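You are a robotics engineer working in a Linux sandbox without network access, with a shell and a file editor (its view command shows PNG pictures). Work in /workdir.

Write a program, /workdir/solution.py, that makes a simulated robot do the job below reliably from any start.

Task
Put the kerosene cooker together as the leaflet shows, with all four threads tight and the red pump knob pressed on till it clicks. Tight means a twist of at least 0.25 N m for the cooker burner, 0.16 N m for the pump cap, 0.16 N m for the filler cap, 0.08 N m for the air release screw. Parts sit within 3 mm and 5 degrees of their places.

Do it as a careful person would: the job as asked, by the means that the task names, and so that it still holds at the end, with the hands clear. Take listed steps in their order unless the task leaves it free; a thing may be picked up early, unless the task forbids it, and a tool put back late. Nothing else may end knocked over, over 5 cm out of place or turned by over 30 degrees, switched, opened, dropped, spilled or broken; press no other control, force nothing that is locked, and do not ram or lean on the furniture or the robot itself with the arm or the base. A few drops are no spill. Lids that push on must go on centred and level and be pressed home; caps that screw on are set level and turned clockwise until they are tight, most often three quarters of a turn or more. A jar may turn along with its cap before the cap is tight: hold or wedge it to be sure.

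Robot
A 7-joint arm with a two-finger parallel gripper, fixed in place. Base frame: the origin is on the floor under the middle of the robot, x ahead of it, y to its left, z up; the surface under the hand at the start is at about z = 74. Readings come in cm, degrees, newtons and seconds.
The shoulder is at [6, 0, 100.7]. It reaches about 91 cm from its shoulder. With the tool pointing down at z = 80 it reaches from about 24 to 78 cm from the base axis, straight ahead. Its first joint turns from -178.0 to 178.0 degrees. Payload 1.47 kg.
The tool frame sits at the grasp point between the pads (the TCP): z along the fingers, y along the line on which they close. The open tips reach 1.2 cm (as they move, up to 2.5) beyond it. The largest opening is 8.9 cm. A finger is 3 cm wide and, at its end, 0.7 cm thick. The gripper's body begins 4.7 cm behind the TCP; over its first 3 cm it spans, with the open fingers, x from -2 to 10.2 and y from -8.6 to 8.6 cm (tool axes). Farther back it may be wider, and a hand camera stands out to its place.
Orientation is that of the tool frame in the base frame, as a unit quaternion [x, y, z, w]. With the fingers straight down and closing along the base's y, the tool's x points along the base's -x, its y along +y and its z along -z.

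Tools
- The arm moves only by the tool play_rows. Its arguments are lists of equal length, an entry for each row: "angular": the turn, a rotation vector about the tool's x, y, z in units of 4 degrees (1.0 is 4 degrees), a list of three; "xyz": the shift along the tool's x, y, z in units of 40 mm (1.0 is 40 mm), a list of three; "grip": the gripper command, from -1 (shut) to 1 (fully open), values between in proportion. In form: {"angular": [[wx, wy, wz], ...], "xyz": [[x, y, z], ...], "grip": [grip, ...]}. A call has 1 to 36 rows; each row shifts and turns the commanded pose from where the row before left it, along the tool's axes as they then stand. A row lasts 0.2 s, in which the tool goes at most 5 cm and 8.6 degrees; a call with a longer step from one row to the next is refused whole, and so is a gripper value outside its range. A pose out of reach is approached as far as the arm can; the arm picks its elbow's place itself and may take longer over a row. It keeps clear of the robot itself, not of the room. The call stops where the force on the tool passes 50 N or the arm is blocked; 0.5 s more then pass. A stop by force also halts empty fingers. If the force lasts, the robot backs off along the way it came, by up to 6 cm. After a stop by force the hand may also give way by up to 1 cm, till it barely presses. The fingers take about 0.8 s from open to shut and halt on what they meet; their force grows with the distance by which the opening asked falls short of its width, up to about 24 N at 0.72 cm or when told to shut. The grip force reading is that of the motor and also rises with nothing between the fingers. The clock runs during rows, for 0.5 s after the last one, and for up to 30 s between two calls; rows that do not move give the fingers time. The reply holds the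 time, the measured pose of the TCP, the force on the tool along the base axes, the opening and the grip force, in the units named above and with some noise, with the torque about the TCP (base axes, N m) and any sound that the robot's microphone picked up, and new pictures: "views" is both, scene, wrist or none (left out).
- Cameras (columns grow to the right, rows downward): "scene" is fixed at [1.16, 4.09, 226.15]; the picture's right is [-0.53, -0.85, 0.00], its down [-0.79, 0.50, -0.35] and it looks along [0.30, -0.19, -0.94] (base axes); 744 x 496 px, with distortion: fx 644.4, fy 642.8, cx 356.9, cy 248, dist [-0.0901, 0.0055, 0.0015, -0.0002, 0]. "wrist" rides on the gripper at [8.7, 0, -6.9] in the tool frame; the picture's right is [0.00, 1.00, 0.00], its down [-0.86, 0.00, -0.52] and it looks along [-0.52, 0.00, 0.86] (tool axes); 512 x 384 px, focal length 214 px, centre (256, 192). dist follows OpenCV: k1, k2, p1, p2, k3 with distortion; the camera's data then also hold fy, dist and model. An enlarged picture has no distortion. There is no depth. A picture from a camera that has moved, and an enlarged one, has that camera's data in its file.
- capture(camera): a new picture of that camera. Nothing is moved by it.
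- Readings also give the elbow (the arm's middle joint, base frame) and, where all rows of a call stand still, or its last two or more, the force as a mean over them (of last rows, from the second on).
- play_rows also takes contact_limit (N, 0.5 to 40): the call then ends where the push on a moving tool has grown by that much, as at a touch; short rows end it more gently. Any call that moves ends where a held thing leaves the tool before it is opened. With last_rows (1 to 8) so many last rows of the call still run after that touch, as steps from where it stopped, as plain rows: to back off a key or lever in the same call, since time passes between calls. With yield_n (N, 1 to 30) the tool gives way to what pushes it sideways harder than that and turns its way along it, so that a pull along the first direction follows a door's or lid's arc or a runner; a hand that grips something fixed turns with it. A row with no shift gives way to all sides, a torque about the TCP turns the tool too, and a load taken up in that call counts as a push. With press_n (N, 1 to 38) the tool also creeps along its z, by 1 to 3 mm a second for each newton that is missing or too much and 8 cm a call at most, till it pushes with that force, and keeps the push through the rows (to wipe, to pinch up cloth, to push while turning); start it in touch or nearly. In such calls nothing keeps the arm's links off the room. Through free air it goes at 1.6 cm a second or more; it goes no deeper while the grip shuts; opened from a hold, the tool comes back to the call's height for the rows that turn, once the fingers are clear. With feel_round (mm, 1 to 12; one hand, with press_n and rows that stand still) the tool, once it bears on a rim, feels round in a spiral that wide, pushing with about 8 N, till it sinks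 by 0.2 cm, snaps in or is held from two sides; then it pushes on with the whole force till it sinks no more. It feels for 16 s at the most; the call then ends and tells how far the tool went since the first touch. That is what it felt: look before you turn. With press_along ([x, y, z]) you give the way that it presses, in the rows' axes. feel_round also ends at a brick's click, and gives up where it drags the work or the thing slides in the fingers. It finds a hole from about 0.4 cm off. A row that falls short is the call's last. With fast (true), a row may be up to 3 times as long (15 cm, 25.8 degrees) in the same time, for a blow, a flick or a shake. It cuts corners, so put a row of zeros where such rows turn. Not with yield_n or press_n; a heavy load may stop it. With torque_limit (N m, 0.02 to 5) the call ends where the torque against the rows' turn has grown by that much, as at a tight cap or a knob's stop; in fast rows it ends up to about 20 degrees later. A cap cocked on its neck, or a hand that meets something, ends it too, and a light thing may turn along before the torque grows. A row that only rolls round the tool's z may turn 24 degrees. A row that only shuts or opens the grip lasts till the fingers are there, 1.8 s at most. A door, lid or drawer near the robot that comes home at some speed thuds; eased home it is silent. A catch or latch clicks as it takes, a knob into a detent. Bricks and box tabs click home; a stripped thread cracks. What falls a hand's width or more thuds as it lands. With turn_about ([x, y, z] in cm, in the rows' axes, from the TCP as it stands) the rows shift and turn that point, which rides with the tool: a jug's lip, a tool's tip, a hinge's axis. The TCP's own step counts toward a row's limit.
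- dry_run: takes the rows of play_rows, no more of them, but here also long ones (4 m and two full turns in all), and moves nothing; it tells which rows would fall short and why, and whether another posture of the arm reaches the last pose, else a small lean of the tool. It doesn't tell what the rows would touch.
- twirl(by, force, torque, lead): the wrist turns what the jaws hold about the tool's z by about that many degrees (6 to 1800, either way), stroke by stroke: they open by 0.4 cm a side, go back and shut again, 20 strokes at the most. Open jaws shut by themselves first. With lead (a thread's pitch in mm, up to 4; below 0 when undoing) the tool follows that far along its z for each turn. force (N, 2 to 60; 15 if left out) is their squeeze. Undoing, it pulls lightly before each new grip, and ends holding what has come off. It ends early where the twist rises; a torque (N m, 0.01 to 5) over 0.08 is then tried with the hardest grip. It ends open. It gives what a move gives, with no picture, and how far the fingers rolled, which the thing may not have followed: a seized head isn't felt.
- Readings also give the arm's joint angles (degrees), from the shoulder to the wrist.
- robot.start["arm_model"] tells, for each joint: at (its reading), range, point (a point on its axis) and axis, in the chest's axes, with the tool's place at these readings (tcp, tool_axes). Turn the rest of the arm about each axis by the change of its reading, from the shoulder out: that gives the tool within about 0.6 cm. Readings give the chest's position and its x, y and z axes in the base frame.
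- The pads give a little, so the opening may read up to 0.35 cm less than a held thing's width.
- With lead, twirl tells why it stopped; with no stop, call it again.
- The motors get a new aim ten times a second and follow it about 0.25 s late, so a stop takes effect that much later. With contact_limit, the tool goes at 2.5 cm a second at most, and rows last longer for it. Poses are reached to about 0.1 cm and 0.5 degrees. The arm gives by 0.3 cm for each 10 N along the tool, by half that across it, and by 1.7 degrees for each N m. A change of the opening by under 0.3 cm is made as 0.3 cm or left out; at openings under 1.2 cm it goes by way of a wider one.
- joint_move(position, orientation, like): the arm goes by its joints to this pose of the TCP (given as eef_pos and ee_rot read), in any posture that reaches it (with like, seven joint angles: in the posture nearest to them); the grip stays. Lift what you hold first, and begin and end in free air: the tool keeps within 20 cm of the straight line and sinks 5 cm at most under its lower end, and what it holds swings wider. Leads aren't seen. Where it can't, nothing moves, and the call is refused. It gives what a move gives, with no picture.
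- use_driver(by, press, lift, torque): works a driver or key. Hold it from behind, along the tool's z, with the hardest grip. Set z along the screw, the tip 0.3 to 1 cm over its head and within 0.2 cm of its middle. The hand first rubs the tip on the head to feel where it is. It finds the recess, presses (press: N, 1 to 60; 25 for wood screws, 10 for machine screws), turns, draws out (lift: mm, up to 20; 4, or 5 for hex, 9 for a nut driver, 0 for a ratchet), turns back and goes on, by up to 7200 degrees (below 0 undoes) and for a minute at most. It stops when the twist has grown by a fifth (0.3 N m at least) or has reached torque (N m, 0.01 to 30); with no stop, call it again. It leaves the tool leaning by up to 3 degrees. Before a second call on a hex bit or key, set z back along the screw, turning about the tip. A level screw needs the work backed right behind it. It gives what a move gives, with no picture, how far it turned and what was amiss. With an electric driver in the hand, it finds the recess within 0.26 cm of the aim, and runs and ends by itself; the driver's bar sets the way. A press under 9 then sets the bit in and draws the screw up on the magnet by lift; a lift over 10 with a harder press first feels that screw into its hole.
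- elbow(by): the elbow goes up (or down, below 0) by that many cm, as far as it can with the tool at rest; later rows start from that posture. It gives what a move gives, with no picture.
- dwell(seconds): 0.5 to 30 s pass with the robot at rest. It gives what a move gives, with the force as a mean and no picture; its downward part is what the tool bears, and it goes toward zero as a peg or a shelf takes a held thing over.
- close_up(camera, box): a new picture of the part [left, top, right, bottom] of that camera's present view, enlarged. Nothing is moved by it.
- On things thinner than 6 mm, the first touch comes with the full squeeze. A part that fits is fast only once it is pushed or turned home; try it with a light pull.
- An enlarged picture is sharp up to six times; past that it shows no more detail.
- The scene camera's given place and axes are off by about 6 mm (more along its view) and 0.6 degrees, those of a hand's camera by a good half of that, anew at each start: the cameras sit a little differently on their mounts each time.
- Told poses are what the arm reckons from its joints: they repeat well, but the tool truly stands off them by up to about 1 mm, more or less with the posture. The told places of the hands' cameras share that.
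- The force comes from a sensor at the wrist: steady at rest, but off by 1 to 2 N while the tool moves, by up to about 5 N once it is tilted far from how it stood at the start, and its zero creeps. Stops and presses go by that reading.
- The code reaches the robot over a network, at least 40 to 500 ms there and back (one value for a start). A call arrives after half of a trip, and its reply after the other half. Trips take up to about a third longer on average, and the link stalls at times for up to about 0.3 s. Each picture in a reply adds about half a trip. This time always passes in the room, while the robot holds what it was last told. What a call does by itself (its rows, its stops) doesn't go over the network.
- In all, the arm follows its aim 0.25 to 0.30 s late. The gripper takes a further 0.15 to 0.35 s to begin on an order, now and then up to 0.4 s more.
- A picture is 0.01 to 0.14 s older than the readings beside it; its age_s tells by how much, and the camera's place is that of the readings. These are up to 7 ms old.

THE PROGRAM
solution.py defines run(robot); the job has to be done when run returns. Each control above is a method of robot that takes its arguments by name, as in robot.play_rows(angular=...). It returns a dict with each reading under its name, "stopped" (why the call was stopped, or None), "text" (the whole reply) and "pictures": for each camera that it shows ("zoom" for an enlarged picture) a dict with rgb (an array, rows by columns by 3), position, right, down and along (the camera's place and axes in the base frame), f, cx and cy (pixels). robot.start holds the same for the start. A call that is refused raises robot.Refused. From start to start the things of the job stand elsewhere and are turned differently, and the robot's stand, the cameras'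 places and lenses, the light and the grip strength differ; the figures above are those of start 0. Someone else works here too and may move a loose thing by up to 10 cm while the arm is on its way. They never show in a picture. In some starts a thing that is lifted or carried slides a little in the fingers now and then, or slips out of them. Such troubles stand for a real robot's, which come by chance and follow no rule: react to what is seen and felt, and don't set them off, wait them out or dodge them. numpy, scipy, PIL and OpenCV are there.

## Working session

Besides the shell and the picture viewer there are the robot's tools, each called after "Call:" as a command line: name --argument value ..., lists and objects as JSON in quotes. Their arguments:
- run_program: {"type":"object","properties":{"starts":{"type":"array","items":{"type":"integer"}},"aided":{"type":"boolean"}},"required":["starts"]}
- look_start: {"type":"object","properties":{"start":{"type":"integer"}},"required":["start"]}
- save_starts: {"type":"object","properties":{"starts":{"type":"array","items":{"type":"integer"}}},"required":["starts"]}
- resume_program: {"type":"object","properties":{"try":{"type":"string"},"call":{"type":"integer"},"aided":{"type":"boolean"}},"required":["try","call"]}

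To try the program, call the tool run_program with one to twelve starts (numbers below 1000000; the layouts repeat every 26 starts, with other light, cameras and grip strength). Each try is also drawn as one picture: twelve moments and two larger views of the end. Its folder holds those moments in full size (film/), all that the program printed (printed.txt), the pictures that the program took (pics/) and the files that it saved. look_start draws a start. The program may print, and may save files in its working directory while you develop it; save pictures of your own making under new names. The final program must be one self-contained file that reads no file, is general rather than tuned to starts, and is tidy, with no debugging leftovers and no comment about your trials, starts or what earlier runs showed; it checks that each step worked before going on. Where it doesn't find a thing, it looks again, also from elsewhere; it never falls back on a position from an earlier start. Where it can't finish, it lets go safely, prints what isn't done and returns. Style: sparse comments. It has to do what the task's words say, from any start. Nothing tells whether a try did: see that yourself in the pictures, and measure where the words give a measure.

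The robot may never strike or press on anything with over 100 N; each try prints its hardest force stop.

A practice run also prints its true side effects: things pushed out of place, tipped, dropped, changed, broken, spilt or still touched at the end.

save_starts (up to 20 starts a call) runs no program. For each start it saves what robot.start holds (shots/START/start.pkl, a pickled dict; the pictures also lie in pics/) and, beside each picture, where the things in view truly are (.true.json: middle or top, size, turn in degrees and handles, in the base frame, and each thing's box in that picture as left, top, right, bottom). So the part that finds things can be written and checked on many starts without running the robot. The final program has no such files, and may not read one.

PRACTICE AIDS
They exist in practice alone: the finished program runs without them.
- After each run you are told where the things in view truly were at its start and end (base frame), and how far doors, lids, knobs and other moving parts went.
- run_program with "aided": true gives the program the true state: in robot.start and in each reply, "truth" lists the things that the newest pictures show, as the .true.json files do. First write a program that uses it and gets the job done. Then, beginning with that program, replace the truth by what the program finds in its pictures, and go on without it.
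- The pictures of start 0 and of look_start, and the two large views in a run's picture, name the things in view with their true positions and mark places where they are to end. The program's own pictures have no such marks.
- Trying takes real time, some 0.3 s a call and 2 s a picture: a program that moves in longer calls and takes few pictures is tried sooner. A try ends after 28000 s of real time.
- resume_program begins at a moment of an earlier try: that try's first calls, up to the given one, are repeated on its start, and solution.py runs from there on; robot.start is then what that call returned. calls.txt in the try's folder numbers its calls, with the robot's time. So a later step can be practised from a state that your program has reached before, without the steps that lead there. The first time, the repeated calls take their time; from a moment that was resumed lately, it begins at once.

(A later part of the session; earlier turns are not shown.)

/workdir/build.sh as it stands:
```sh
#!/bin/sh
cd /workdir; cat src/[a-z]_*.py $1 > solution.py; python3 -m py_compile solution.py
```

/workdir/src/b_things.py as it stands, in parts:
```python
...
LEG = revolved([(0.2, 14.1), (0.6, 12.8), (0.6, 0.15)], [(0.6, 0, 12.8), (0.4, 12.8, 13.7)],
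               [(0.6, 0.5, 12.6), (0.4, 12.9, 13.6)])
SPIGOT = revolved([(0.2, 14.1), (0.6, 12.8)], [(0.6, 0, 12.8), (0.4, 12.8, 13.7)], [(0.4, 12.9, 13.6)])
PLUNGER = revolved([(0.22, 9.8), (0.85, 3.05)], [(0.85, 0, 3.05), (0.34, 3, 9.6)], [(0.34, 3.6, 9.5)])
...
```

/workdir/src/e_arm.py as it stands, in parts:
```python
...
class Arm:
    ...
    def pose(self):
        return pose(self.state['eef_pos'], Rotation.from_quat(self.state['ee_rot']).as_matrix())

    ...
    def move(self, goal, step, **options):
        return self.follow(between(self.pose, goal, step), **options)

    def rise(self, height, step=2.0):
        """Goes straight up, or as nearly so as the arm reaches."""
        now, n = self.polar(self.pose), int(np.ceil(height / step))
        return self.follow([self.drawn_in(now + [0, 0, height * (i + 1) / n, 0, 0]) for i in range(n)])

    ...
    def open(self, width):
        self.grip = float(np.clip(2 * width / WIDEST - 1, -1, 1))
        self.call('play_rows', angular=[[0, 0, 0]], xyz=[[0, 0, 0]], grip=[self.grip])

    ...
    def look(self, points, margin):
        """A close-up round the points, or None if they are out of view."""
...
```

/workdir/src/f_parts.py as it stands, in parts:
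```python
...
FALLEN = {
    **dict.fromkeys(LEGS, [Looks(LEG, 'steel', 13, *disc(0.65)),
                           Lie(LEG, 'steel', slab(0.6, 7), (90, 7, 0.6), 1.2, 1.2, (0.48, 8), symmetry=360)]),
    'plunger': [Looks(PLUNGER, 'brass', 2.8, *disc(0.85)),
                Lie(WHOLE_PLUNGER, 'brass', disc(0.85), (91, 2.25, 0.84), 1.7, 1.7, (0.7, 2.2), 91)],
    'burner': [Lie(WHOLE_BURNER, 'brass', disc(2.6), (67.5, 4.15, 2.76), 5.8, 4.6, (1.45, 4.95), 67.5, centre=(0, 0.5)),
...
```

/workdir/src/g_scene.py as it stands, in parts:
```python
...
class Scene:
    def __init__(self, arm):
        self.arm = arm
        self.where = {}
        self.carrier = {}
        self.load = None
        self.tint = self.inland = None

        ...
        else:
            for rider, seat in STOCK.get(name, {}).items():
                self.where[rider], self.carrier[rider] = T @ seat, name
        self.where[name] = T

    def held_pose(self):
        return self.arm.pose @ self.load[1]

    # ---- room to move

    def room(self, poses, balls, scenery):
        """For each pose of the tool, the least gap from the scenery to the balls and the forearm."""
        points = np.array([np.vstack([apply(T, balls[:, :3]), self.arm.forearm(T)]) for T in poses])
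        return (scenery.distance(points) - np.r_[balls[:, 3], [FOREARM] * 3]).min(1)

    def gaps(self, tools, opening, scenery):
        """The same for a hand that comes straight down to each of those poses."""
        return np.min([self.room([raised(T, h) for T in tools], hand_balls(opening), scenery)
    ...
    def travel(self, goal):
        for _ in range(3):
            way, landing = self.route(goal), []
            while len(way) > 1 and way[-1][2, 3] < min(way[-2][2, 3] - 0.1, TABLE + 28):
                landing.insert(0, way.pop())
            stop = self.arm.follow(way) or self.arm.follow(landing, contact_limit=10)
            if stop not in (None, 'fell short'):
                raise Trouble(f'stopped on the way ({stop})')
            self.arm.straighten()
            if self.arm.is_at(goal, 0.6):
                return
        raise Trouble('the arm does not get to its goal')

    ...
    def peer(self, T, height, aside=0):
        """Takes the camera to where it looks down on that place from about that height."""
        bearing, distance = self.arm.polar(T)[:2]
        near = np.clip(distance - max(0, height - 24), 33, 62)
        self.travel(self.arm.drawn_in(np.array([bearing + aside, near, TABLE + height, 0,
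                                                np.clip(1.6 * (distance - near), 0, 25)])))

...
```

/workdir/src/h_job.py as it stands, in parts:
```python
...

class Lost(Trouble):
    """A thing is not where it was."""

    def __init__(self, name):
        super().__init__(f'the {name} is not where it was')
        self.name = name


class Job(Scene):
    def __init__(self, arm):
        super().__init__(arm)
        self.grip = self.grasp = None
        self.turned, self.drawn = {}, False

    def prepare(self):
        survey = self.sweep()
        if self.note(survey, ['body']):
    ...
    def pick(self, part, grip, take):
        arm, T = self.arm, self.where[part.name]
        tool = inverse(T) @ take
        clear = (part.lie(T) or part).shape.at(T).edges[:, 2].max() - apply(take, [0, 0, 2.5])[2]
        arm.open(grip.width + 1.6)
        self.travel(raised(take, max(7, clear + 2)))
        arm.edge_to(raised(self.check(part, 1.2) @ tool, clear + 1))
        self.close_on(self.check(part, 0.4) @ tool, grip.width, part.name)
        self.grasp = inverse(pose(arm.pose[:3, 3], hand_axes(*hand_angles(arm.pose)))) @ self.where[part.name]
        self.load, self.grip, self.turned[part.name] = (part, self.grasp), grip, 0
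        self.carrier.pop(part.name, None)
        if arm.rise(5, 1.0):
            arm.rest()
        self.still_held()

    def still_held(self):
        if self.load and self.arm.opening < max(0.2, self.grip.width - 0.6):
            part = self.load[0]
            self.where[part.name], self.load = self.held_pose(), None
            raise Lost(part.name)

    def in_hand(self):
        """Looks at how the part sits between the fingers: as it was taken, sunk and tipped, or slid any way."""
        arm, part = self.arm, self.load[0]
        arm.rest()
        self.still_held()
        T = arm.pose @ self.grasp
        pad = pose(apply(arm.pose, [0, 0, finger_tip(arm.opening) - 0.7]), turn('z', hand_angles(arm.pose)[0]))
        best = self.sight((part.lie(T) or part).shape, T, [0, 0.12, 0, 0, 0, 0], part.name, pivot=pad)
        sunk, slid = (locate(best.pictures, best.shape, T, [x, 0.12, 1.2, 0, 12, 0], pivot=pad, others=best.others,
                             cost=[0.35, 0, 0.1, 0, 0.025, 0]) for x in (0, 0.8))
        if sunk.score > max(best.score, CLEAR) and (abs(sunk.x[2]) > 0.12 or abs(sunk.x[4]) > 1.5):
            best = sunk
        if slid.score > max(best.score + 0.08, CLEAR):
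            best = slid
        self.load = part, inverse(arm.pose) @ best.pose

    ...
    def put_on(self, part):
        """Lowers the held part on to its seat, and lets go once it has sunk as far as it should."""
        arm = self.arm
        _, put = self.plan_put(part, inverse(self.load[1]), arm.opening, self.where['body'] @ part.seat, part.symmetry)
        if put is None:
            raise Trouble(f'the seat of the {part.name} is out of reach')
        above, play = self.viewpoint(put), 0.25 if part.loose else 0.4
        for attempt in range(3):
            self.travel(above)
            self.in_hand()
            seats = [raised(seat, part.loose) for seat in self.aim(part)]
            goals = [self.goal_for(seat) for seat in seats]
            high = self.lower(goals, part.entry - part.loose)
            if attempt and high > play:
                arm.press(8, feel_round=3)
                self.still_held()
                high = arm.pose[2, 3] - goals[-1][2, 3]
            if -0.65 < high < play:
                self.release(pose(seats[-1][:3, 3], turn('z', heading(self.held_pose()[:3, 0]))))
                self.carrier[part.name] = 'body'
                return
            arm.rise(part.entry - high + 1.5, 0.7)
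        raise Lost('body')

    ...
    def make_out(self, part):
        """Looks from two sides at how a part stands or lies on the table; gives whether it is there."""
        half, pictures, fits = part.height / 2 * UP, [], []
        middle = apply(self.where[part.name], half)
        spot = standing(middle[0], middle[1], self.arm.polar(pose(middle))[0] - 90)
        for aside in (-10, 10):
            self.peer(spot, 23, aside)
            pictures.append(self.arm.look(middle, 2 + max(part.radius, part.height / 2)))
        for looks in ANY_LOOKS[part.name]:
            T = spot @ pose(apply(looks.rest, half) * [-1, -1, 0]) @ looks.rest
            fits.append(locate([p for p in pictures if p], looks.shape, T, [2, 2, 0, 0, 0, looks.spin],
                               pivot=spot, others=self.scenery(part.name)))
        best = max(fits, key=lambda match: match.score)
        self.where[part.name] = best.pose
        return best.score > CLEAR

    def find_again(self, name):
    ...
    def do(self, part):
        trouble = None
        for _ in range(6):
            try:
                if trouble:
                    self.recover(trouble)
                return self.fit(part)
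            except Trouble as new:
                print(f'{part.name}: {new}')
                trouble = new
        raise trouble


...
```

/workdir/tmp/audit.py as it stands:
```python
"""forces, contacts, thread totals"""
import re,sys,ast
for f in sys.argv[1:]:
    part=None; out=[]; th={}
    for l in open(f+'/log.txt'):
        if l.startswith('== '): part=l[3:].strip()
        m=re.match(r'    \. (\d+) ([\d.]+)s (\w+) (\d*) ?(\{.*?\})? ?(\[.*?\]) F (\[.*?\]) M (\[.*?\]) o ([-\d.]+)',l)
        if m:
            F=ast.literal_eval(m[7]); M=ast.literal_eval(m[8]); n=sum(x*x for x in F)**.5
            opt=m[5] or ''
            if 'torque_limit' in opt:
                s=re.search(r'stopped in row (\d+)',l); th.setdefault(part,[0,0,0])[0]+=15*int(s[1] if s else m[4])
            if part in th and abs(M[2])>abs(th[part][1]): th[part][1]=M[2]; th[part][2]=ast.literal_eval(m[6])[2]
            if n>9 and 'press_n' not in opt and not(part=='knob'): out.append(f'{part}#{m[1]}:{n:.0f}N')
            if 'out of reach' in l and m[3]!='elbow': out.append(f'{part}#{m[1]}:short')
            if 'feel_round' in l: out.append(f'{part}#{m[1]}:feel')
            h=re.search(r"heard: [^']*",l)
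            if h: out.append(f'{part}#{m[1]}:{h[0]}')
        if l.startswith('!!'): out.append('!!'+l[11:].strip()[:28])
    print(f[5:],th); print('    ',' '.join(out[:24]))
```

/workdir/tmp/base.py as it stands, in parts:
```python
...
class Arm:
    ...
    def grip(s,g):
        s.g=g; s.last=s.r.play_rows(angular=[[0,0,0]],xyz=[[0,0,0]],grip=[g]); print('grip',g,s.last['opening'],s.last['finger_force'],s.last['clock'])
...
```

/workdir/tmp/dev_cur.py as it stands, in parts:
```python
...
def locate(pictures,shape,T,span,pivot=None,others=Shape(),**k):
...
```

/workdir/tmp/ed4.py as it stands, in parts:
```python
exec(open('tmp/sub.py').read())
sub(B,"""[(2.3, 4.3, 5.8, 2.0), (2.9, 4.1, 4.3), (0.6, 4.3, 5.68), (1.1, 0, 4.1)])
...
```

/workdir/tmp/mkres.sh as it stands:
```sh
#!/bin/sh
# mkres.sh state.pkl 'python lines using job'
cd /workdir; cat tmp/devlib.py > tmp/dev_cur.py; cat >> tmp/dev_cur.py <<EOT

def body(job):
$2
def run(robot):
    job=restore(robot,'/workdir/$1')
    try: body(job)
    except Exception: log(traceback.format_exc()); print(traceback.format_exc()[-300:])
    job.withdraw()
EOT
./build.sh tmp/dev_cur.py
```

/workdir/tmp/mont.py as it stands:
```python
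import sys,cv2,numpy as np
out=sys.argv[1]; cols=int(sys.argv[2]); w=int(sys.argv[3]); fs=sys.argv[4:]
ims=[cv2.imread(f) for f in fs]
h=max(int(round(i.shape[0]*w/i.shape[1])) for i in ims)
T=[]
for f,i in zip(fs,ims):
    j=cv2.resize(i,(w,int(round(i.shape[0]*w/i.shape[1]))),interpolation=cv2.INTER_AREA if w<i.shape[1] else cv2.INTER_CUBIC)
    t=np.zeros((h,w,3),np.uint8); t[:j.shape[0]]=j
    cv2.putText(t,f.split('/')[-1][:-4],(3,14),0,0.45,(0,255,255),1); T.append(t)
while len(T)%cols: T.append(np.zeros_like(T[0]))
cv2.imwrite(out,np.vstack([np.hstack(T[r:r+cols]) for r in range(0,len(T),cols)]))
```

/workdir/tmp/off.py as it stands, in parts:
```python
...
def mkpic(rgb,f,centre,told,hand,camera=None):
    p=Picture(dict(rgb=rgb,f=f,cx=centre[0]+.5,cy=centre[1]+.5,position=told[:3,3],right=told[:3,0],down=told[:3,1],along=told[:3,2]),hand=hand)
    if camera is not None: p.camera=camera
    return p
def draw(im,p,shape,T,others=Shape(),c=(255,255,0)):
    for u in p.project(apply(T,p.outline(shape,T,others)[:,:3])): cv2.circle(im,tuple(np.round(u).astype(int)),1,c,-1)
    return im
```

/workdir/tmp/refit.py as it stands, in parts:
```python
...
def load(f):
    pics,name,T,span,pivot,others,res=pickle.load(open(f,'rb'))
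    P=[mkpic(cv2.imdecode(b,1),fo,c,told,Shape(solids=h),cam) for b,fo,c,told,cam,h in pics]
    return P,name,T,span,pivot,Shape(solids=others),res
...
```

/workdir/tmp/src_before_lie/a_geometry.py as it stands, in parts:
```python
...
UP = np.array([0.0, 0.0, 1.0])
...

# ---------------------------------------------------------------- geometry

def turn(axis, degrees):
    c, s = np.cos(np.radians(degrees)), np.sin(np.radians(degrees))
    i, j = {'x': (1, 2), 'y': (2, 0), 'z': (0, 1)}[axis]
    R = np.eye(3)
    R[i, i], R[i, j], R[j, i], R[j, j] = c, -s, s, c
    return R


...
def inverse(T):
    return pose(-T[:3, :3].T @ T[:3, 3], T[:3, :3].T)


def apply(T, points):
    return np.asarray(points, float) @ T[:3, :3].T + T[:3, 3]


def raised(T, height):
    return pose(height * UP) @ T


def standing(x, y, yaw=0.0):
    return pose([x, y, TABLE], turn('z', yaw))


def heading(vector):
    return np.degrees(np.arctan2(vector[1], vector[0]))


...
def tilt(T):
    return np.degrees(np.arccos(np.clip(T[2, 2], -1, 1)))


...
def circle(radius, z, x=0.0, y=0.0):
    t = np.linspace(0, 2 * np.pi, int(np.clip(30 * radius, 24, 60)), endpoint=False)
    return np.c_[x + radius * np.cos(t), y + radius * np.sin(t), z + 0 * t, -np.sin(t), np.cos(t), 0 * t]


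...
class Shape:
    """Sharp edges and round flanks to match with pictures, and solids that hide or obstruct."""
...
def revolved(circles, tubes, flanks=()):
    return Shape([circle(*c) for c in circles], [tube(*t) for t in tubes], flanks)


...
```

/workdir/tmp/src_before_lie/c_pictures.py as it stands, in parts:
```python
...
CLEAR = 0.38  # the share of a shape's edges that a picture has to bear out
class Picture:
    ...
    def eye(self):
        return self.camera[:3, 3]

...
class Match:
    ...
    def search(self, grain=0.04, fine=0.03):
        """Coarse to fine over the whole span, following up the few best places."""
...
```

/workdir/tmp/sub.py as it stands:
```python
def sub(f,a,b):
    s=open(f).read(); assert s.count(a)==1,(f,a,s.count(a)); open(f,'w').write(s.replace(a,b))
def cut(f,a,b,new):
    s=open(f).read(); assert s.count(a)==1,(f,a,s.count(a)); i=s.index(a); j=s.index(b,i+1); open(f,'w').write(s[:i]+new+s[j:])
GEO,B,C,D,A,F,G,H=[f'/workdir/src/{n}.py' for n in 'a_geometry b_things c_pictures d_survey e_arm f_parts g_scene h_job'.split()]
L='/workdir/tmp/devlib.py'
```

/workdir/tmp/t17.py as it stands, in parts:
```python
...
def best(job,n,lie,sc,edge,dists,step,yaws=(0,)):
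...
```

View /workdir/runs/030_start8/film.png

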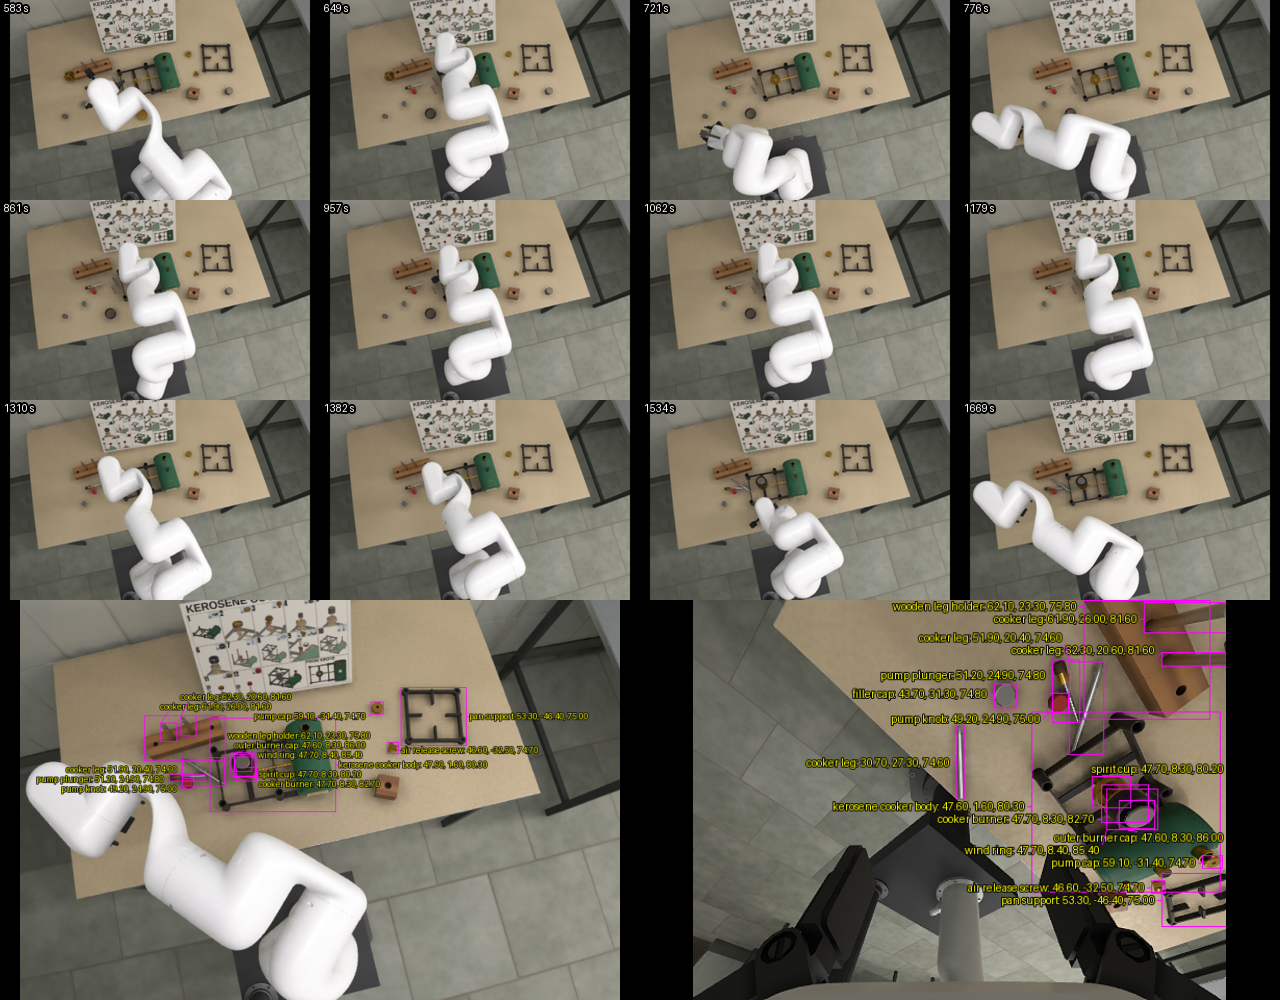

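```bash
cd /workdir && sed -n '/fit 82/,$p' runs/030_start8/log.txt | grep -v "dwell\|^  File\|^    [a-z~^]\|^ *[~^]" | cut -c1-230 | head -50; python3 tmp/mont.py tmp/m.png 4 400 runs/030_start8/f0{59,76,82,83,84,85,90,91,92,93,94}_0*
```

```text
  fit 82 leg 1 score 0.51 n 84 x [-0.1, -0.27, -1.65] at [40.37, 38.26, 74.6] tilt 90
    . 693 1568.5s rows 1  [34.12, 31.43, 77.53] F [0.0, -0.3, 0.0] M [0.07, 0.01, 0.01] o 2.75 0.1  
    . 695 1571.0s rows 1  [34.1, 31.29, 77.51] F [0.0, -0.2, 0.0] M [0.06, 0.01, 0.01] o 2.75 0.1  
    . 697 1573.8s rows 3 {'contact_limit': 6} [34.11, 31.37, 76.71] F [0.1, -0.5, 0.2] M [0.07, 0.02, 0.03] o 2.75 0.0  
    . 698 1575.3s rows 1  [34.1, 31.37, 76.69] F [0.11, -0.42, 0.03] M [0.08, 0.02, 0.04] o 1.16 28.1  
    . 699 1577.2s rows 5  [34.08, 31.38, 81.68] F [0.0, -0.5, -0.8] M [0.09, 0.0, 0.03] o 1.16 27.9  
    . 700 1581.4s rows 16  [37.51, 34.99, 87.2] F [-0.5, -0.7, -0.1] M [0.14, -0.08, -0.01] o 1.16 28.1 ['q', 43, 32, 6, 88, -2, 92, 2] 
  fit 83 leg 1 score 0.38 n 75 x [0.01] at [36.16, 33.47, 77.9]
  fit 84 leg 1 score 0.51 n 57 x [0.05, 0.63, 1.73] at [35.98, 33.32, 78.56]
  fit 85 leg 1 score 0.23 n 52 x [0.62, 0.05, 0.56, 6.23] at [35.99, 33.34, 78.62]
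    . 703 1587.8s rows 8 {'contact_limit': 8} [37.61, 35.12, 83.69] F [-0.4, -0.2, 0.8] M [0.07, -0.05, 0.01] o 1.16 27.6  ['stopped in row 8: the force on the tool change']
!! TROUBLE something is in the way (stopped in row 8: the force on the tool changed by as much as was asked)
## saved trouble 703
    . 704 1590.3s rows 8  [37.51, 35.05, 91.67] F [-0.7, -0.3, -0.5] M [0.09, -0.09, 0.02] o 1.16 28.0  
    . 705 1594.0s rows 13  [34.55, 31.76, 91.7] F [0.3, -0.5, -0.6] M [0.07, 0.04, 0.05] o 1.16 28.0 ['q', 60, -2, -12, 172, 1, -49, -1] 
    . 706 1598.9s rows 4 {'contact_limit': 10} [34.52, 31.82, 81.62] F [0.1, -0.5, -0.5] M [0.05, 0.03, 0.04] o 1.16 27.6  
  fit 86 leg 1 score 0.4 n 76 x [0.04] at [40.73, 38.82, 79.85] tilt 92
  fit 87 leg 1 score 0.39 n 77 x [0.05, -0.18, 0.59] at [40.72, 38.82, 79.59] tilt 91
  fit 88 leg 1 score 0.31 n 78 x [-0.11, 0.05, -0.4, -1.94] at [40.67, 38.76, 79.71] tilt 94
    . 709 1605.3s rows 9 {'contact_limit': 8} [34.2, 31.32, 77.43] F [0.1, -0.7, -0.7] M [0.1, 0.01, 0.06] o 1.16 27.7  
    . 710 1607.7s rows 9 {'contact_limit': 3} [34.17, 31.38, 76.68] F [0.2, -0.8, 0.3] M [0.13, -0.01, 0.06] o 1.16 28.0  ['stopped in row 7: the force on the tool change']
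    . 711 1609.2s rows 1  [34.17, 31.38, 76.68] F [0.14, -0.75, 0.16] M [0.08, 0.03, 0.07] o 2.4 0.0  
    . 712 1611.3s rows 6  [34.17, 31.36, 82.64] F [-0.1, -0.5, -0.4] M [0.12, -0.03, 0.02] o 2.4 0.1  
    . 713 1614.4s rows 10  [34.12, 31.37, 85.65] F [0.5, -0.2, -0.1] M [0.07, 0.07, -0.01] o 2.4 0.0 ['q', 26, 0, 22, 136, 0, 44, 1] 
    . 714 1615.9s rows 1  [34.02, 31.37, 85.72] F [-0.21, -0.4, 0.07] M [0.09, -0.04, 0.0] o 2.81 0.1  
    . 715 1618.5s rows 8  [34.08, 31.31, 85.7] F [0.3, -0.8, 0.2] M [0.1, 0.04, 0.1] o 2.81 0.0  
    . 716 1620.2s rows 1 {'contact_limit': 10} [34.12, 31.37, 83.71] F [0.1, -0.8, 0.4] M [0.07, 0.04, 0.06] o 2.81 0.1  
  fit 89 leg 1 score 0.43 n 114 x [0.04, 0.03, 0.12] at [40.4, 38.3, 74.6] tilt 90
    . 719 1626.4s rows 13 {'contact_limit': 8} [34.08, 31.37, 77.53] F [0.1, -1.0, -0.1] M [0.12, 0.0, 0.08] o 2.81 0.0  
  fit 90 leg 1 score 0.49 n 86 x [0.03, 0.06, 0.14] at [40.41, 38.37, 74.6] tilt 90
    . 722 1630.0s rows 1  [34.24, 31.43, 77.55] F [-0.1, -0.8, 0.1] M [0.1, 0.0, 0.04] o 2.81 0.0  
    . 724 1632.8s rows 3 {'contact_limit': 6} [34.19, 31.41, 76.7] F [0.0, -0.8, 0.3] M [0.08, 0.04, 0.06] o 2.81 0.1  
    . 725 1634.5s rows 1  [34.18, 31.39, 76.68] F [0.02, -0.75, 0.21] M [0.07, 0.02, 0.06] o 1.16 27.7  
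    . 726 1636.4s rows 5  [34.16, 31.39, 81.67] F [0.1, -0.7, -0.8] M [0.1, 0.01, 0.06] o 1.16 27.8  
    . 727 1640.7s rows 16  [37.48, 35.11, 87.32] F [-0.3, -0.5, -0.6] M [0.1, -0.06, -0.01] o 1.16 27.7 ['q', 33, 34, 20, 88, -9, 92, 7] 
  fit 91 leg 1 score 0.37 n 78 x [0.01] at [36.08, 33.63, 77.91]
  fit 92 leg 1 score 0.52 n 55 x [0.01, 0.66, 1.99] at [35.9, 33.43, 78.62]
  fit 93 leg 1 score 0.34 n 45 x [0.56, -0.02, 1.19, 1.19] at [36.36, 33.91, 79.12]
    . 730 1646.9s rows 8 {'contact_limit': 8} [37.61, 35.2, 83.67] F [-1.0, -0.6, 6.1] M [0.0, 0.1, -0.01] o 1.16 27.9  
    . 731 1648.3s rows 12 {'contact_limit': 3} [37.61, 35.19, 83.68] F [-0.4, -0.5, 0.9] M [0.06, -0.02, -0.02] o 1.16 28.2  ['stopped in row 3: the force on the tool change']
    . 732 1649.8s rows 1  [37.58, 35.09, 83.69] F [-0.34, -0.51, 0.24] M [0.12, -0.05, -0.02] o 2.4 0.0  
    . 733 1651.9s rows 6  [37.6, 35.17, 89.69] F [-0.3, -0.5, -0.1] M [0.08, -0.03, -0.02] o 2.4 0.1  ['heard: thud']
-- plan leg 1 [48.0, 45.0, 87.0, -0.0, 0.0] 0.2cpu
    . 734 1653.4s rows 1  [37.6, 35.17, 89.68] F [-0.21, -0.55, 0.05] M [0.1, -0.03, -0.02] o 2.81 0.1  
    . 735 1655.7s rows 7  [36.17, 33.46, 93.76] F [-0.1, -0.4, 0.0] M [0.09, -0.02, -0.01] o 2.81 0.0  
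  fit 94 leg 1 score 0.38 n 116 x [-1.25, -1.22] at [34.88, 32.39, 74.0]
    . 738 1660.2s rows 6 {'contact_limit': 8} [34.92, 32.44, 91.61] F [-0.1, -0.6, -0.1] M [0.13, -0.02, 0.0] o 2.81 0.1  
  fit 95 leg 1 score 0.37 n 116 x [-0.25, -0.14] at [34.63, 32.25, 74.0]
Traceback (most recent call last):
<run_path>.Lost: the leg 1 is not where it was
```

View /workdir/tmp/m.png

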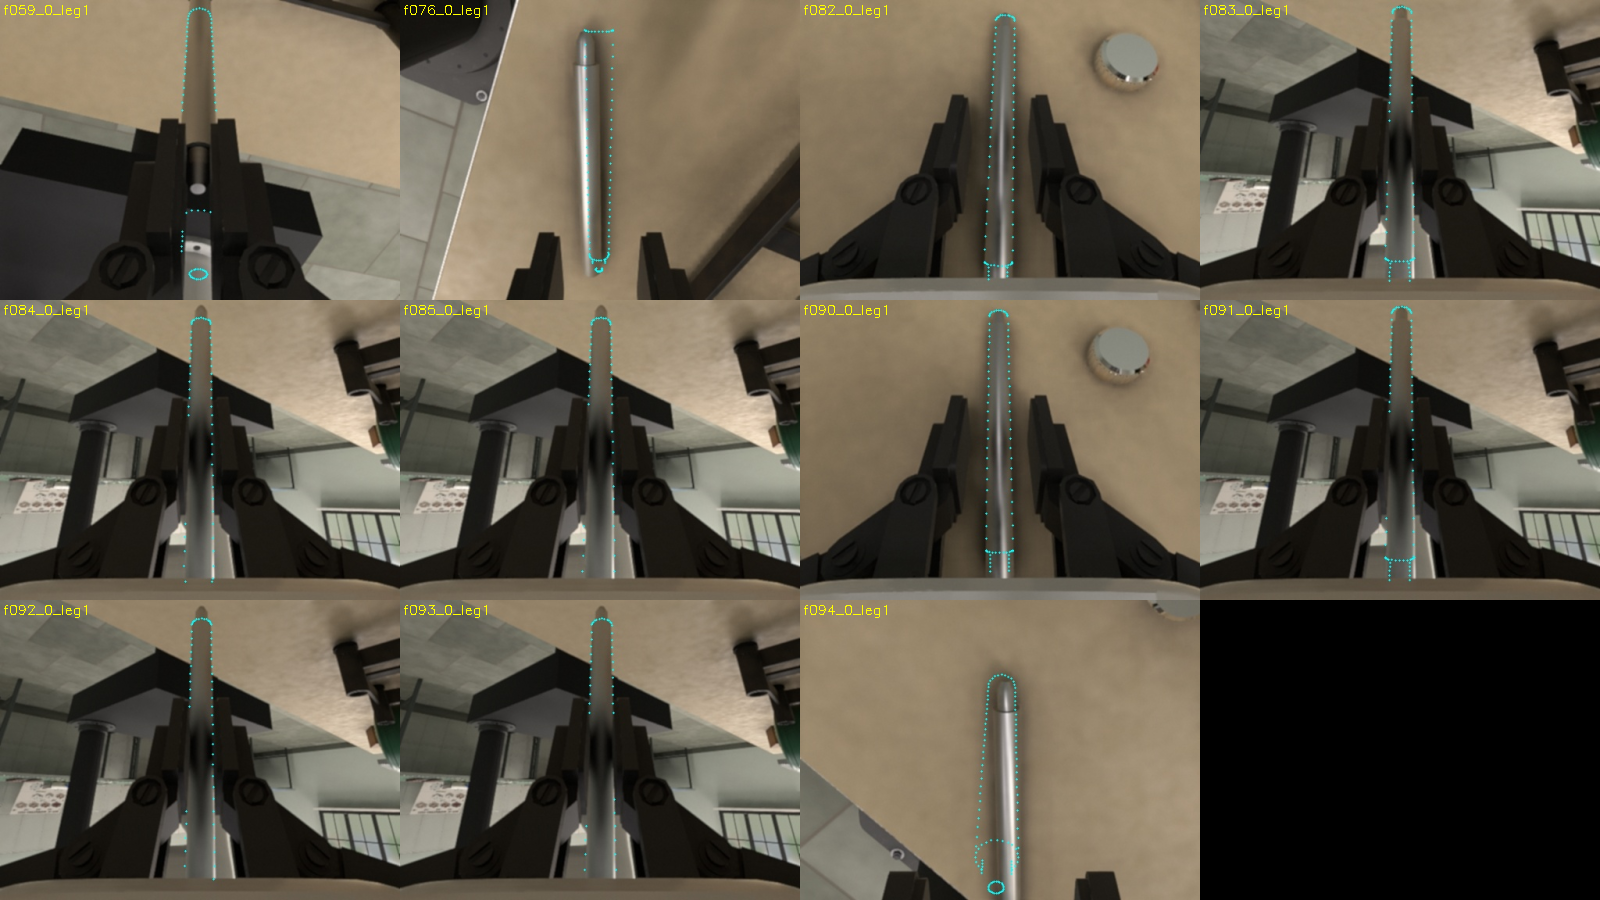

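```bash
cd /workdir && cat tmp/refit.py | head -30; cat > tmp/t18.py <<'EOF'
exec(open('/workdir/tmp/off.py').read())
def loadf(f):
    pics,name,T,span,pivot,oth,res=pickle.load(open(f,'rb'))
    return [mkpic(cv2.imdecode(b,1),fo,c,told,Shape(solids=h),cam) for b,fo,c,told,cam,h in pics],T,span,pivot,Shape(solids=oth),res
if __name__=='__main__':
  ims=[]
  for n in (75,76,77,82):
    P,T,span,pivot,oth,res=loadf(f'runs/030_start8/f{n:03d}.pkl')
    mid=pose(apply(res,[0,0,7.05]))
    for flip in (0,180):
        T=mid@pose(R=turn('z',flip))@inverse(mid)@res
        m=locate(P,LEG,T,[1,1,0,0,0,5],pivot=mid,others=oth)
        print(n,flip,round(m.score,2),m.count,np.round(apply(m.pose,[0,0,7.05]),2),round(heading(m.pose[:3,0]),1))
        ims+=[draw(p.rgb[:,:,::-1].copy(),p,LEG,m.pose,oth) for p in P[:1]]
  cv2.imwrite('tmp/m.png',cv2.resize(np.vstack([np.hstack(ims[:4]),np.hstack(ims[4:8])]),None,fx=.8,fy=.8,interpolation=cv2.INTER_AREA))
EOF
python3 tmp/t18.py
```

```text
exec(open('/workdir/tmp/off.py').read())
ALL={**SHAPES,**{a:b[0] for a,b in MARKS.items()},'spigot':SPIGOT,**{k+'@':v[-1].shape for k,v in FALLEN.items()}}
def load(f):
    pics,name,T,span,pivot,others,res=pickle.load(open(f,'rb'))
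    P=[mkpic(cv2.imdecode(b,1),fo,c,told,Shape(solids=h),cam) for b,fo,c,told,cam,h in pics]
    return P,name,T,span,pivot,Shape(solids=others),res
if __name__=='__main__':
  for f in sys.argv[1:]:
    P,name,T,span,pivot,others,res=load(f); t=time.time()
    m=locate(P,ALL[name],T,span,pivot=pivot,others=others)
    print(f[5:],name,round(m.score,2),np.round(m.x[m.span>0],2),'moved',np.round(m.pose[:3,3]-res[:3,3],2),round(time.time()-t,2))
75 0 0.47 229 [31.34  7.55 74.6 ] 24.1
75 180 0.47 227 [31.27  7.59 74.6 ] -153.1
76 0 0.5 101 [31.42  7.92 74.6 ] 23.9
76 180 0.5 117 [31.31  7.66 74.6 ] -153.7
77 0 0.48 85 [30.77  8.89 74.6 ] 28.2
77 180 0.57 117 [31.    7.53 74.6 ] -155.4
82 0 0.73 63 [35.09 32.43 74.6 ] -42.2
82 180 0.54 97 [35.84 33.27 74.6 ] 137.8
```

View /workdir/tmp/m.png

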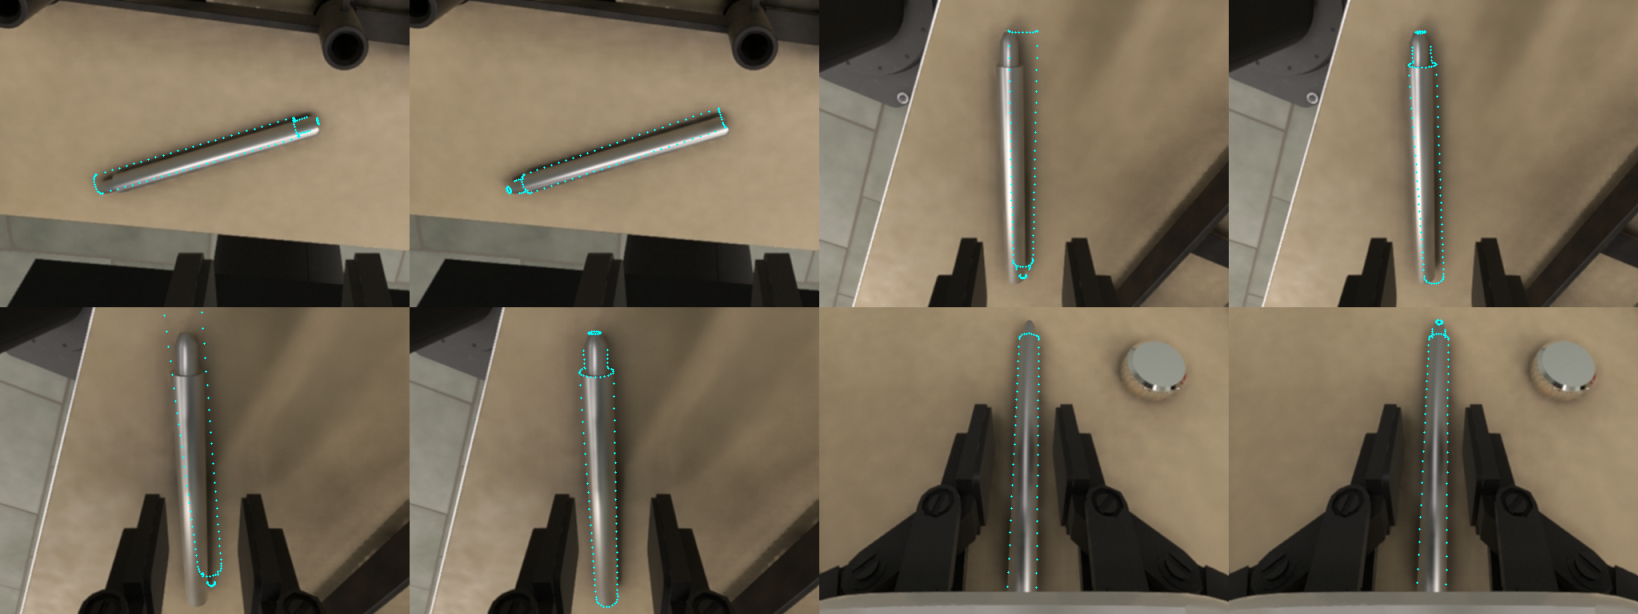

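```bash
cd /workdir && cat > tmp/t19.py <<'EOF'
exec(open('/workdir/tmp/t18.py').read().split('if __name')[0])
E1=Shape([circle(.6,12.8),circle(.4,12.8),circle(.6,.05),circle(.2,14.1)],LEG.solids,[(0.4,12.9,13.6),(0.6,12.2,12.7),(0.6,0.1,0.6)])
E2=Shape([circle(.6,12.8),circle(.6,.05)],LEG.solids,[(0.4,12.9,13.6),(.3,13.75,14)])
E3=Shape([circle(.6,12.8),circle(.6,.05),circle(.2,14.1)],LEG.solids,[(0.4,12.9,13.6)])
for n in (75,76,77,81,82,94):
    P,T,span,pivot,oth,res=loadf(f'runs/030_start8/f{n:03d}.pkl')
    if n==94: res=standing(30.7,27.3,-41)@FALLEN['leg 1'][1].rest
    mid=pose(apply(res,[0,0,7.05]))
    for E in (E1,E2,E3):
        out=[]
        for flip in (0,180):
            T=mid@pose(R=turn('z',flip))@inverse(mid)@res
            m=locate(P,E,T,[.7,.7,0,0,0,5],pivot=mid,others=oth)
            out+=[round(m.score,2),m.count,np.round(apply(m.pose,[0,0,7.05])[:2],2).tolist()]
        print(n,*out)
EOF
python3 tmp/t19.py
```

```text
75 0.28 176 [31.43, 7.58] 0.35 176 [31.24, 7.59]
75 0.19 89 [31.36, 7.64] 0.29 89 [31.11, 7.53]
75 0.25 129 [31.5, 7.62] 0.32 131 [31.09, 7.51]
76 0.28 67 [31.76, 7.53] 0.33 98 [31.0, 7.52]
76 0.27 36 [31.12, 7.7] 0.37 47 [30.99, 7.5]
76 0.21 52 [31.82, 7.57] 0.38 67 [30.99, 7.5]
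77 0.28 62 [31.43, 7.86] 0.43 98 [31.0, 7.53]
77 0.29 32 [31.14, 7.93] 0.46 47 [30.98, 7.53]
77 0.23 46 [31.67, 8.11] 0.42 67 [30.99, 7.52]
81 0.27 84 [35.7, 33.25] 0.3 79 [36.0, 33.13]
81 0.27 42 [35.95, 33.05] 0.29 42 [35.31, 33.08]
81 0.27 63 [35.75, 33.22] 0.25 62 [35.79, 33.3]
82 0.47 29 [34.97, 32.63] 0.29 59 [36.0, 33.38]
82 0.27 14 [35.2, 32.21] 0.29 28 [35.78, 33.37]
82 0.22 13 [35.08, 32.32] 0.26 48 [35.7, 33.4]
94 0.38 40 [30.77, 27.57] 0.49 76 [30.72, 27.35]
94 0.28 30 [30.83, 27.98] 0.55 33 [30.78, 27.3]
94 0.28 30 [30.93, 27.88] 0.52 53 [30.75, 27.33]
```

```bash
cd /workdir && cat > tmp/e1.py <<'EOF'
exec(open('tmp/sub.py').read())
sub(B,"SPIGOT = revolved(","LEG_ENDS = Shape([circle(0.2, 14.1), circle(0.6, 12.8), circle(0.6, 0.05)], LEG.solids, [(0.4, 12.9, 13.6)])\nSPIGOT = revolved(")
sub(H,'''        self.where[part.name] = best.pose
        return best.score > CLEAR
''','''        self.where[part.name] = self.right_way_round(best) if best.shape is LEG and tilt(best.pose) > 45 else best.pose
        return best.score > CLEAR

    def right_way_round(self, leg):
        """The pose of a lying leg, whose two ends differ only from close by."""
        middle = pose(apply(leg.pose, 7 * UP))
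        self.peer(middle, 18)
        pictures = leg.pictures + [p for z in (0.7, 13.4) if (p := self.arm.look(apply(leg.pose, z * UP), 2.2))]
        fits = [locate(pictures, LEG_ENDS, leg.pose @ way, [0.8, 0.8, 0, 0, 0, 5], pivot=middle, others=leg.others)
                for way in (np.eye(4), pose(14 * UP, turn('y', 180)))]
        return max(fits, key=lambda match: match.score).pose
''')
sub(H,'''        T = arm.pose @ self.grasp
''','''        T = arm.pose @ self.grasp
        if part.shape is LEG and arm.opening < 1:  # it has slid down, and the fingers have caught its spigot
            T = raised(T, part.grip.low - 12.85)
''')
sub(H,'''            arm.rise(part.entry - high + 1.5, 0.7)
''','''            arm.move(raised(goals[-1], high + 0.1), 0.2)
            arm.rise(part.entry + 1.5, 0.7)
''')
sub(G,'''            if stop not in (None, 'fell short'):
''','''            self.still_held()
            if stop and not re.search('fell short|left the tool', stop):
''')
# still_held and Lost move up, as travel needs them
s=open(H).read()
i=s.index("    def still_held(self):"); j=s.index("    def in_hand(self):"); held=s[i:j]; s=s[:i]+s[j:]
i=s.index("class Lost(Trouble):"); j=s.index("class Job(Scene):"); lost=s[i:j]; s=s[:i]+s[j:]
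s=s.replace("        self.grip = self.grasp = None\n","        self.grasp = None\n").replace("for _ in range(6):\n            try:","for _ in range(8):\n            try:")
open(H,'w').write(s)
sub(G,"    # ---- room to move\n",held+"    # ---- room to move\n")
sub(G,"        self.load = None\n        self.tint","        self.load = self.grip = None\n        self.tint")
sub(GEO,"# ---------------------------------------------------------------- geometry",lost+"# ---------------------------------------------------------------- geometry")
EOF
python3 tmp/e1.py; ./build.sh; grep -n "saved" runs/030_start8/log.txt | head -20
```

```text
39:## saved done spirit cup 272
223:## saved done burner 443
252:## saved done inner cap 466
281:## saved done outer cap 489
312:## saved done wind ring 514
320:## saved trouble 518
399:## saved trouble 609
403:## saved trouble 611
411:## saved trouble 616
484:## saved trouble 703
572:## saved trouble 740
```

```bash
cd /workdir && sed -n '1,2p;272,276p' runs/030_start8/calls.txt | cut -c1-150; tail -2 runs/030_start8/calls.txt | cut -c1-150; tmp/mkres.sh runs/030_start8/s0514.pkl "    for part in PARTS[5:]: job.do(part)"
```

```text
1 6.2 s play_rows
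2 7.7 s dwell
272 666.1 s close_up
273 669.6 s play_rows
274 674.3 s play_rows
275 677.7 s play_rows
276 679.0 s dwell
742 1667.4 s play_rows
743 1669.1 s play_rows
```

Call:
resume_program --try "030_start8" --call 514

```text
start 8: the program ran to its end; ended at 2500 s after 658 calls; force stops 0; side effects: none; picture: runs/031_start8/film.png
truly, at the start (base frame, cm): kerosene cooker body middle [49.2, -5.4, 80.1], turned -88.0 degrees; spirit cup middle [30.8, 1.8, 74.7], turned -61.0 degrees; inner burner cap middle [30.5, 8.7, 75.2], turned 21.0 degrees; outer burner cap middle [32.1, 27.2, 75.6], turned -93.0 degrees; wind ring middle [35.2, 18.2, 75.3], turned 23.0 degrees; cooker leg middle [61.5, 31.3, 81.6], turned -86.0 degrees; cooker leg middle [61.9, 26.0, 81.6], turned -86.0 degrees; cooker leg middle [62.3, 20.7, 81.6], turned -86.0 degrees; cooker leg middle [62.7, 15.4, 81.6], turned -86.0 degrees; pan support middle [53.3, -46.4, 75.0], turned 168.0 degrees; pump plunger middle [35.7, -27.5, 79.5], turned -113.0 degrees; cooker burner middle [39.7, 39.2, 76.9], turned 145.0 degrees; pump cap middle [29.8, -15.7, 74.7], turned -118.0 degrees; pump knob middle [35.0, -53.9, 75.0], turned -22.0 degrees; filler cap middle [31.0, -40.0, 74.8], turned 4.0 degrees; air release screw middle [46.6, -32.5, 74.7], turned 151.0 degrees
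truly, at the end (base frame, cm): kerosene cooker body middle [49.2, -5.3, 80.1], turned -88.0 degrees; spirit cup middle [49.0, 1.4, 79.9], turned -59.0 degrees; outer burner cap middle [49.1, 1.4, 85.7], turned -134.0 degrees; wind ring middle [49.1, 1.4, 85.1], turned -5.0 degrees; cooker leg middle [41.2, 8.7, 82.2], turned -30.0 degrees; cooker leg middle [41.8, -6.3, 82.2], turned -117.0 degrees; cooker leg middle [56.3, 9.2, 82.2], turned -88.0 degrees; cooker leg middle [56.7, -5.8, 82.2], turned -89.0 degrees; pan support middle [49.0, 1.5, 89.0], turned -178.0 degrees; pump plunger middle [55.5, -15.6, 84.9], turned 151.0 degrees; cooker burner middle [49.0, 1.4, 82.4], turned -110.0 degrees; pump cap middle [55.5, -15.6, 86.0], turned -99.0 degrees; pump knob middle [55.5, -15.6, 89.7], turned 23.0 degrees; filler cap middle [49.1, -15.8, 85.9], turned 62.0 degrees; air release screw middle [42.9, -16.0, 86.5], turned -118.0 degrees; leaflet middle [79.4, -6.0, 87.3], turned -93.0 degrees
leg 1: the leg 1 is not where it was
leg 4: the leg 4 is not where it was
plunger: the plunger is not where it was
```

```bash
cd /workdir && python3 tmp/audit.py runs/031_start8; tmp/M runs/031_start8 | grep  "^==\|^!!\|tilt\|note\|free_spot\|Trouble\|Lost\| o 0.8 " | cut -c1-140 | head -70
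```

```text
031_start8 {'air screw': [2415, 0.13, 89.49], 'filler cap': [1275, 0.29, 88.08], 'pump cap': [1335, -0.23, 88.17]}
     !!the leg 1 is not where it wa !!the leg 4 is not where it wa !!the plunger is not where it  knob#1164:heard: snap
== leg 1
!! TROUBLE the leg 1 is not where it was
-- note 536 missing [] {'holder': [62.1, 23.3, 94, 0]} 19cpu
-- note 556 missing [] {'leg 1': [46.1, 13.5, 0, 0]} 13cpu
  fit 4 leg 1 score 0.17 n 229 x [-2.55, 1.68, -125.61] at [44.79, 9.7, 74.6] tilt 90
== leg 2
== leg 3
== leg 4
!! TROUBLE the leg 4 is not where it was
-- note 657 missing [] {'holder': [62.1, 23.2, 95, 0]} 7cpu
-- note 677 missing [] {'leg 4': [50.4, 12.0, 0, 0]} 13cpu
  fit 29 leg 1 score 0.4 n 119 x [2.49, -0.69, 164.63] at [43.37, 9.41, 74.6] tilt 90
== pan support
== air screw
-- free_spot air screw [34.8, -44.4] 1.4cpu
  fit 47 air screw score 0.69 n 156 x [-0.05, -0.05, 0.59] at [46.0, -33.58, 75.21] tilt 112
  fit 48 air screw score 0.69 n 155 x [-0.01, -0.02, 0.07] at [45.99, -33.6, 75.21] tilt 112
  fit 49 air screw score 0.39 n 155 x [0.03] at [34.78, -44.29, 80.22] tilt 112
  fit 50 air screw score 0.52 n 155 x [0.03, 0.03, 4.21] at [34.79, -44.31, 80.11] tilt 108
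  fit 51 air screw score 0.52 n 155 x [-0.02, 0.03, 0.01, 4.34] at [34.78, -44.29, 80.08] tilt 108
  fit 52 air screw score 0.64 n 161 x [-0.01, 0.03, 0.11] at [34.8, -44.33, 75.21] tilt 112
  fit 53 air screw score 0.66 n 161 x [0.01, 0.03, 0.07] at [34.81, -44.3, 75.21] tilt 112
== filler cap
== plunger
!! TROUBLE the plunger is not where it was
-- note 964 missing [] {'block': [35.7, -27.5, 67, 0]} 3cpu
-- note 985 missing [] {'plunger': [52.2, 29.3, 7, 91]} 6cpu
  fit 71 plunger@ score 0.51 n 276 x [-0.17, -0.25, 64.16] at [52.29, 29.36, 74.88] tilt 91
-- free_spot plunger [47.4, 33.5] 1.4cpu
  fit 72 plunger@ score 0.62 n 112 x [-0.02, -0.03, 2.33] at [52.18, 29.32, 74.88] tilt 91
  fit 73 plunger@ score 0.58 n 104 x [-0.05, 0.04, 0.13] at [52.13, 29.36, 74.88] tilt 91
  fit 74 plunger@ score 0.5 n 79 x [-0.03] at [47.34, 33.44, 79.85] tilt 91
  fit 75 plunger@ score 0.48 n 102 x [-0.01, -0.04, 1.29] at [47.32, 33.45, 79.77] tilt 90
  fit 76 plunger@ score 0.34 n 102 x [-0.23, -0.0, -0.36, 3.66] at [47.13, 33.3, 79.37] tilt 87
  fit 77 plunger@ score 0.61 n 89 x [0.08, -0.29, -0.85] at [47.49, 33.2, 74.88] tilt 91
  fit 78 plunger@ score 0.54 n 84 x [0.02, -0.01, 1.1] at [47.48, 33.23, 74.88] tilt 91
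== pump cap
== knob
== END None
```

```bash
cd /workdir
tmp/mkres.sh runs/030_start8/s0616.pkl "    job.recover(Lost('leg 1'))
    job.do(PART['leg 1']); job.do(PART['leg 4'])"
```

```text
(no output)
```

Call:
resume_program --try "030_start8" --call 616

```text
start 8: the program ran to its end; ended at 1870 s after 233 calls; force stops 0; side effects: none; picture: runs/032_start8/film.png
truly, at the start (base frame, cm): kerosene cooker body middle [49.2, -5.4, 80.1], turned -88.0 degrees; spirit cup middle [30.8, 1.8, 74.7], turned -61.0 degrees; inner burner cap middle [30.5, 8.7, 75.2], turned 21.0 degrees; outer burner cap middle [32.1, 27.2, 75.6], turned -93.0 degrees; wind ring middle [35.2, 18.2, 75.3], turned 23.0 degrees; cooker leg middle [61.5, 31.3, 81.6], turned -86.0 degrees; cooker leg middle [61.9, 26.0, 81.6], turned -86.0 degrees; cooker leg middle [62.3, 20.7, 81.6], turned -86.0 degrees; cooker leg middle [62.7, 15.4, 81.6], turned -86.0 degrees; pan support middle [53.3, -46.4, 75.0], turned 168.0 degrees; pump plunger middle [35.7, -27.5, 79.5], turned -113.0 degrees; cooker burner middle [39.7, 39.2, 76.9], turned 145.0 degrees; pump cap middle [29.8, -15.7, 74.7], turned -118.0 degrees; pump knob middle [35.0, -53.9, 75.0], turned -22.0 degrees; filler cap middle [31.0, -40.0, 74.8], turned 4.0 degrees; air release screw middle [46.6, -32.5, 74.7], turned 151.0 degrees
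truly, at the end (base frame, cm): kerosene cooker body middle [49.2, -5.3, 80.1], turned -88.0 degrees; spirit cup middle [48.9, 1.5, 79.9], turned -59.0 degrees; outer burner cap middle [48.8, 1.4, 85.7], turned -133.0 degrees; wind ring middle [48.8, 1.4, 85.1], turned -3.0 degrees; cooker leg middle [36.4, 0.0, 74.6], turned -27.0 degrees; cooker leg middle [61.9, 26.0, 81.6], turned -86.0 degrees; cooker leg middle [62.3, 20.6, 81.6], turned -86.0 degrees; cooker leg middle [41.1, 8.6, 82.2], turned -60.0 degrees; pan support middle [53.3, -46.4, 75.0], turned 168.0 degrees; pump plunger middle [52.5, 24.4, 74.8], turned 65.0 degrees; cooker burner middle [48.9, 1.5, 82.4], turned -110.0 degrees; pump cap middle [59.1, -31.4, 74.7], turned -122.0 degrees; pump knob middle [49.2, 24.9, 75.0], turned 66.0 degrees; filler cap middle [43.7, 31.3, 74.8], turned 114.0 degrees; air release screw middle [46.6, -32.5, 74.7], turned 151.0 degrees; leaflet middle [79.4, -6.0, 87.3], turned -93.0 degrees
leg 4: the leg 4 is not where it was
leg 4: something is in the way (stopped in row 5: the force on the tool changed by as much as was asked)
leg 4: something is in the way (stopped in row 6: the force on the tool changed by as much as was asked)
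leg 4: something is in the way (stopped in row 5: the force on the tool changed by as much as was asked)
leg 4: the leg 4 is not where it was
leg 4: something is in the way (stopped in row 5: the force on the tool changed by as much as was asked)
leg 4: something is in the way (stopped in row 6: the force on the tool changed by as much as was asked)
leg 4: something is in the way (stopped in row 6: the force on the tool changed by as much as was asked)
 tool, clear + 1))
    ~~~~~~~~~~~^^^^^^^^^^^^^^^^^^^^^^^^^^^^^^^^^^^^^^^^^^^^^^^^^
  File "solution.py", line 746, in edge_to
    raise Trouble(f'something is in the way ({stop})')
<run_path>.Trouble: something is in the way (stopped in row 6: the force on the tool changed by as much as was asked)
```

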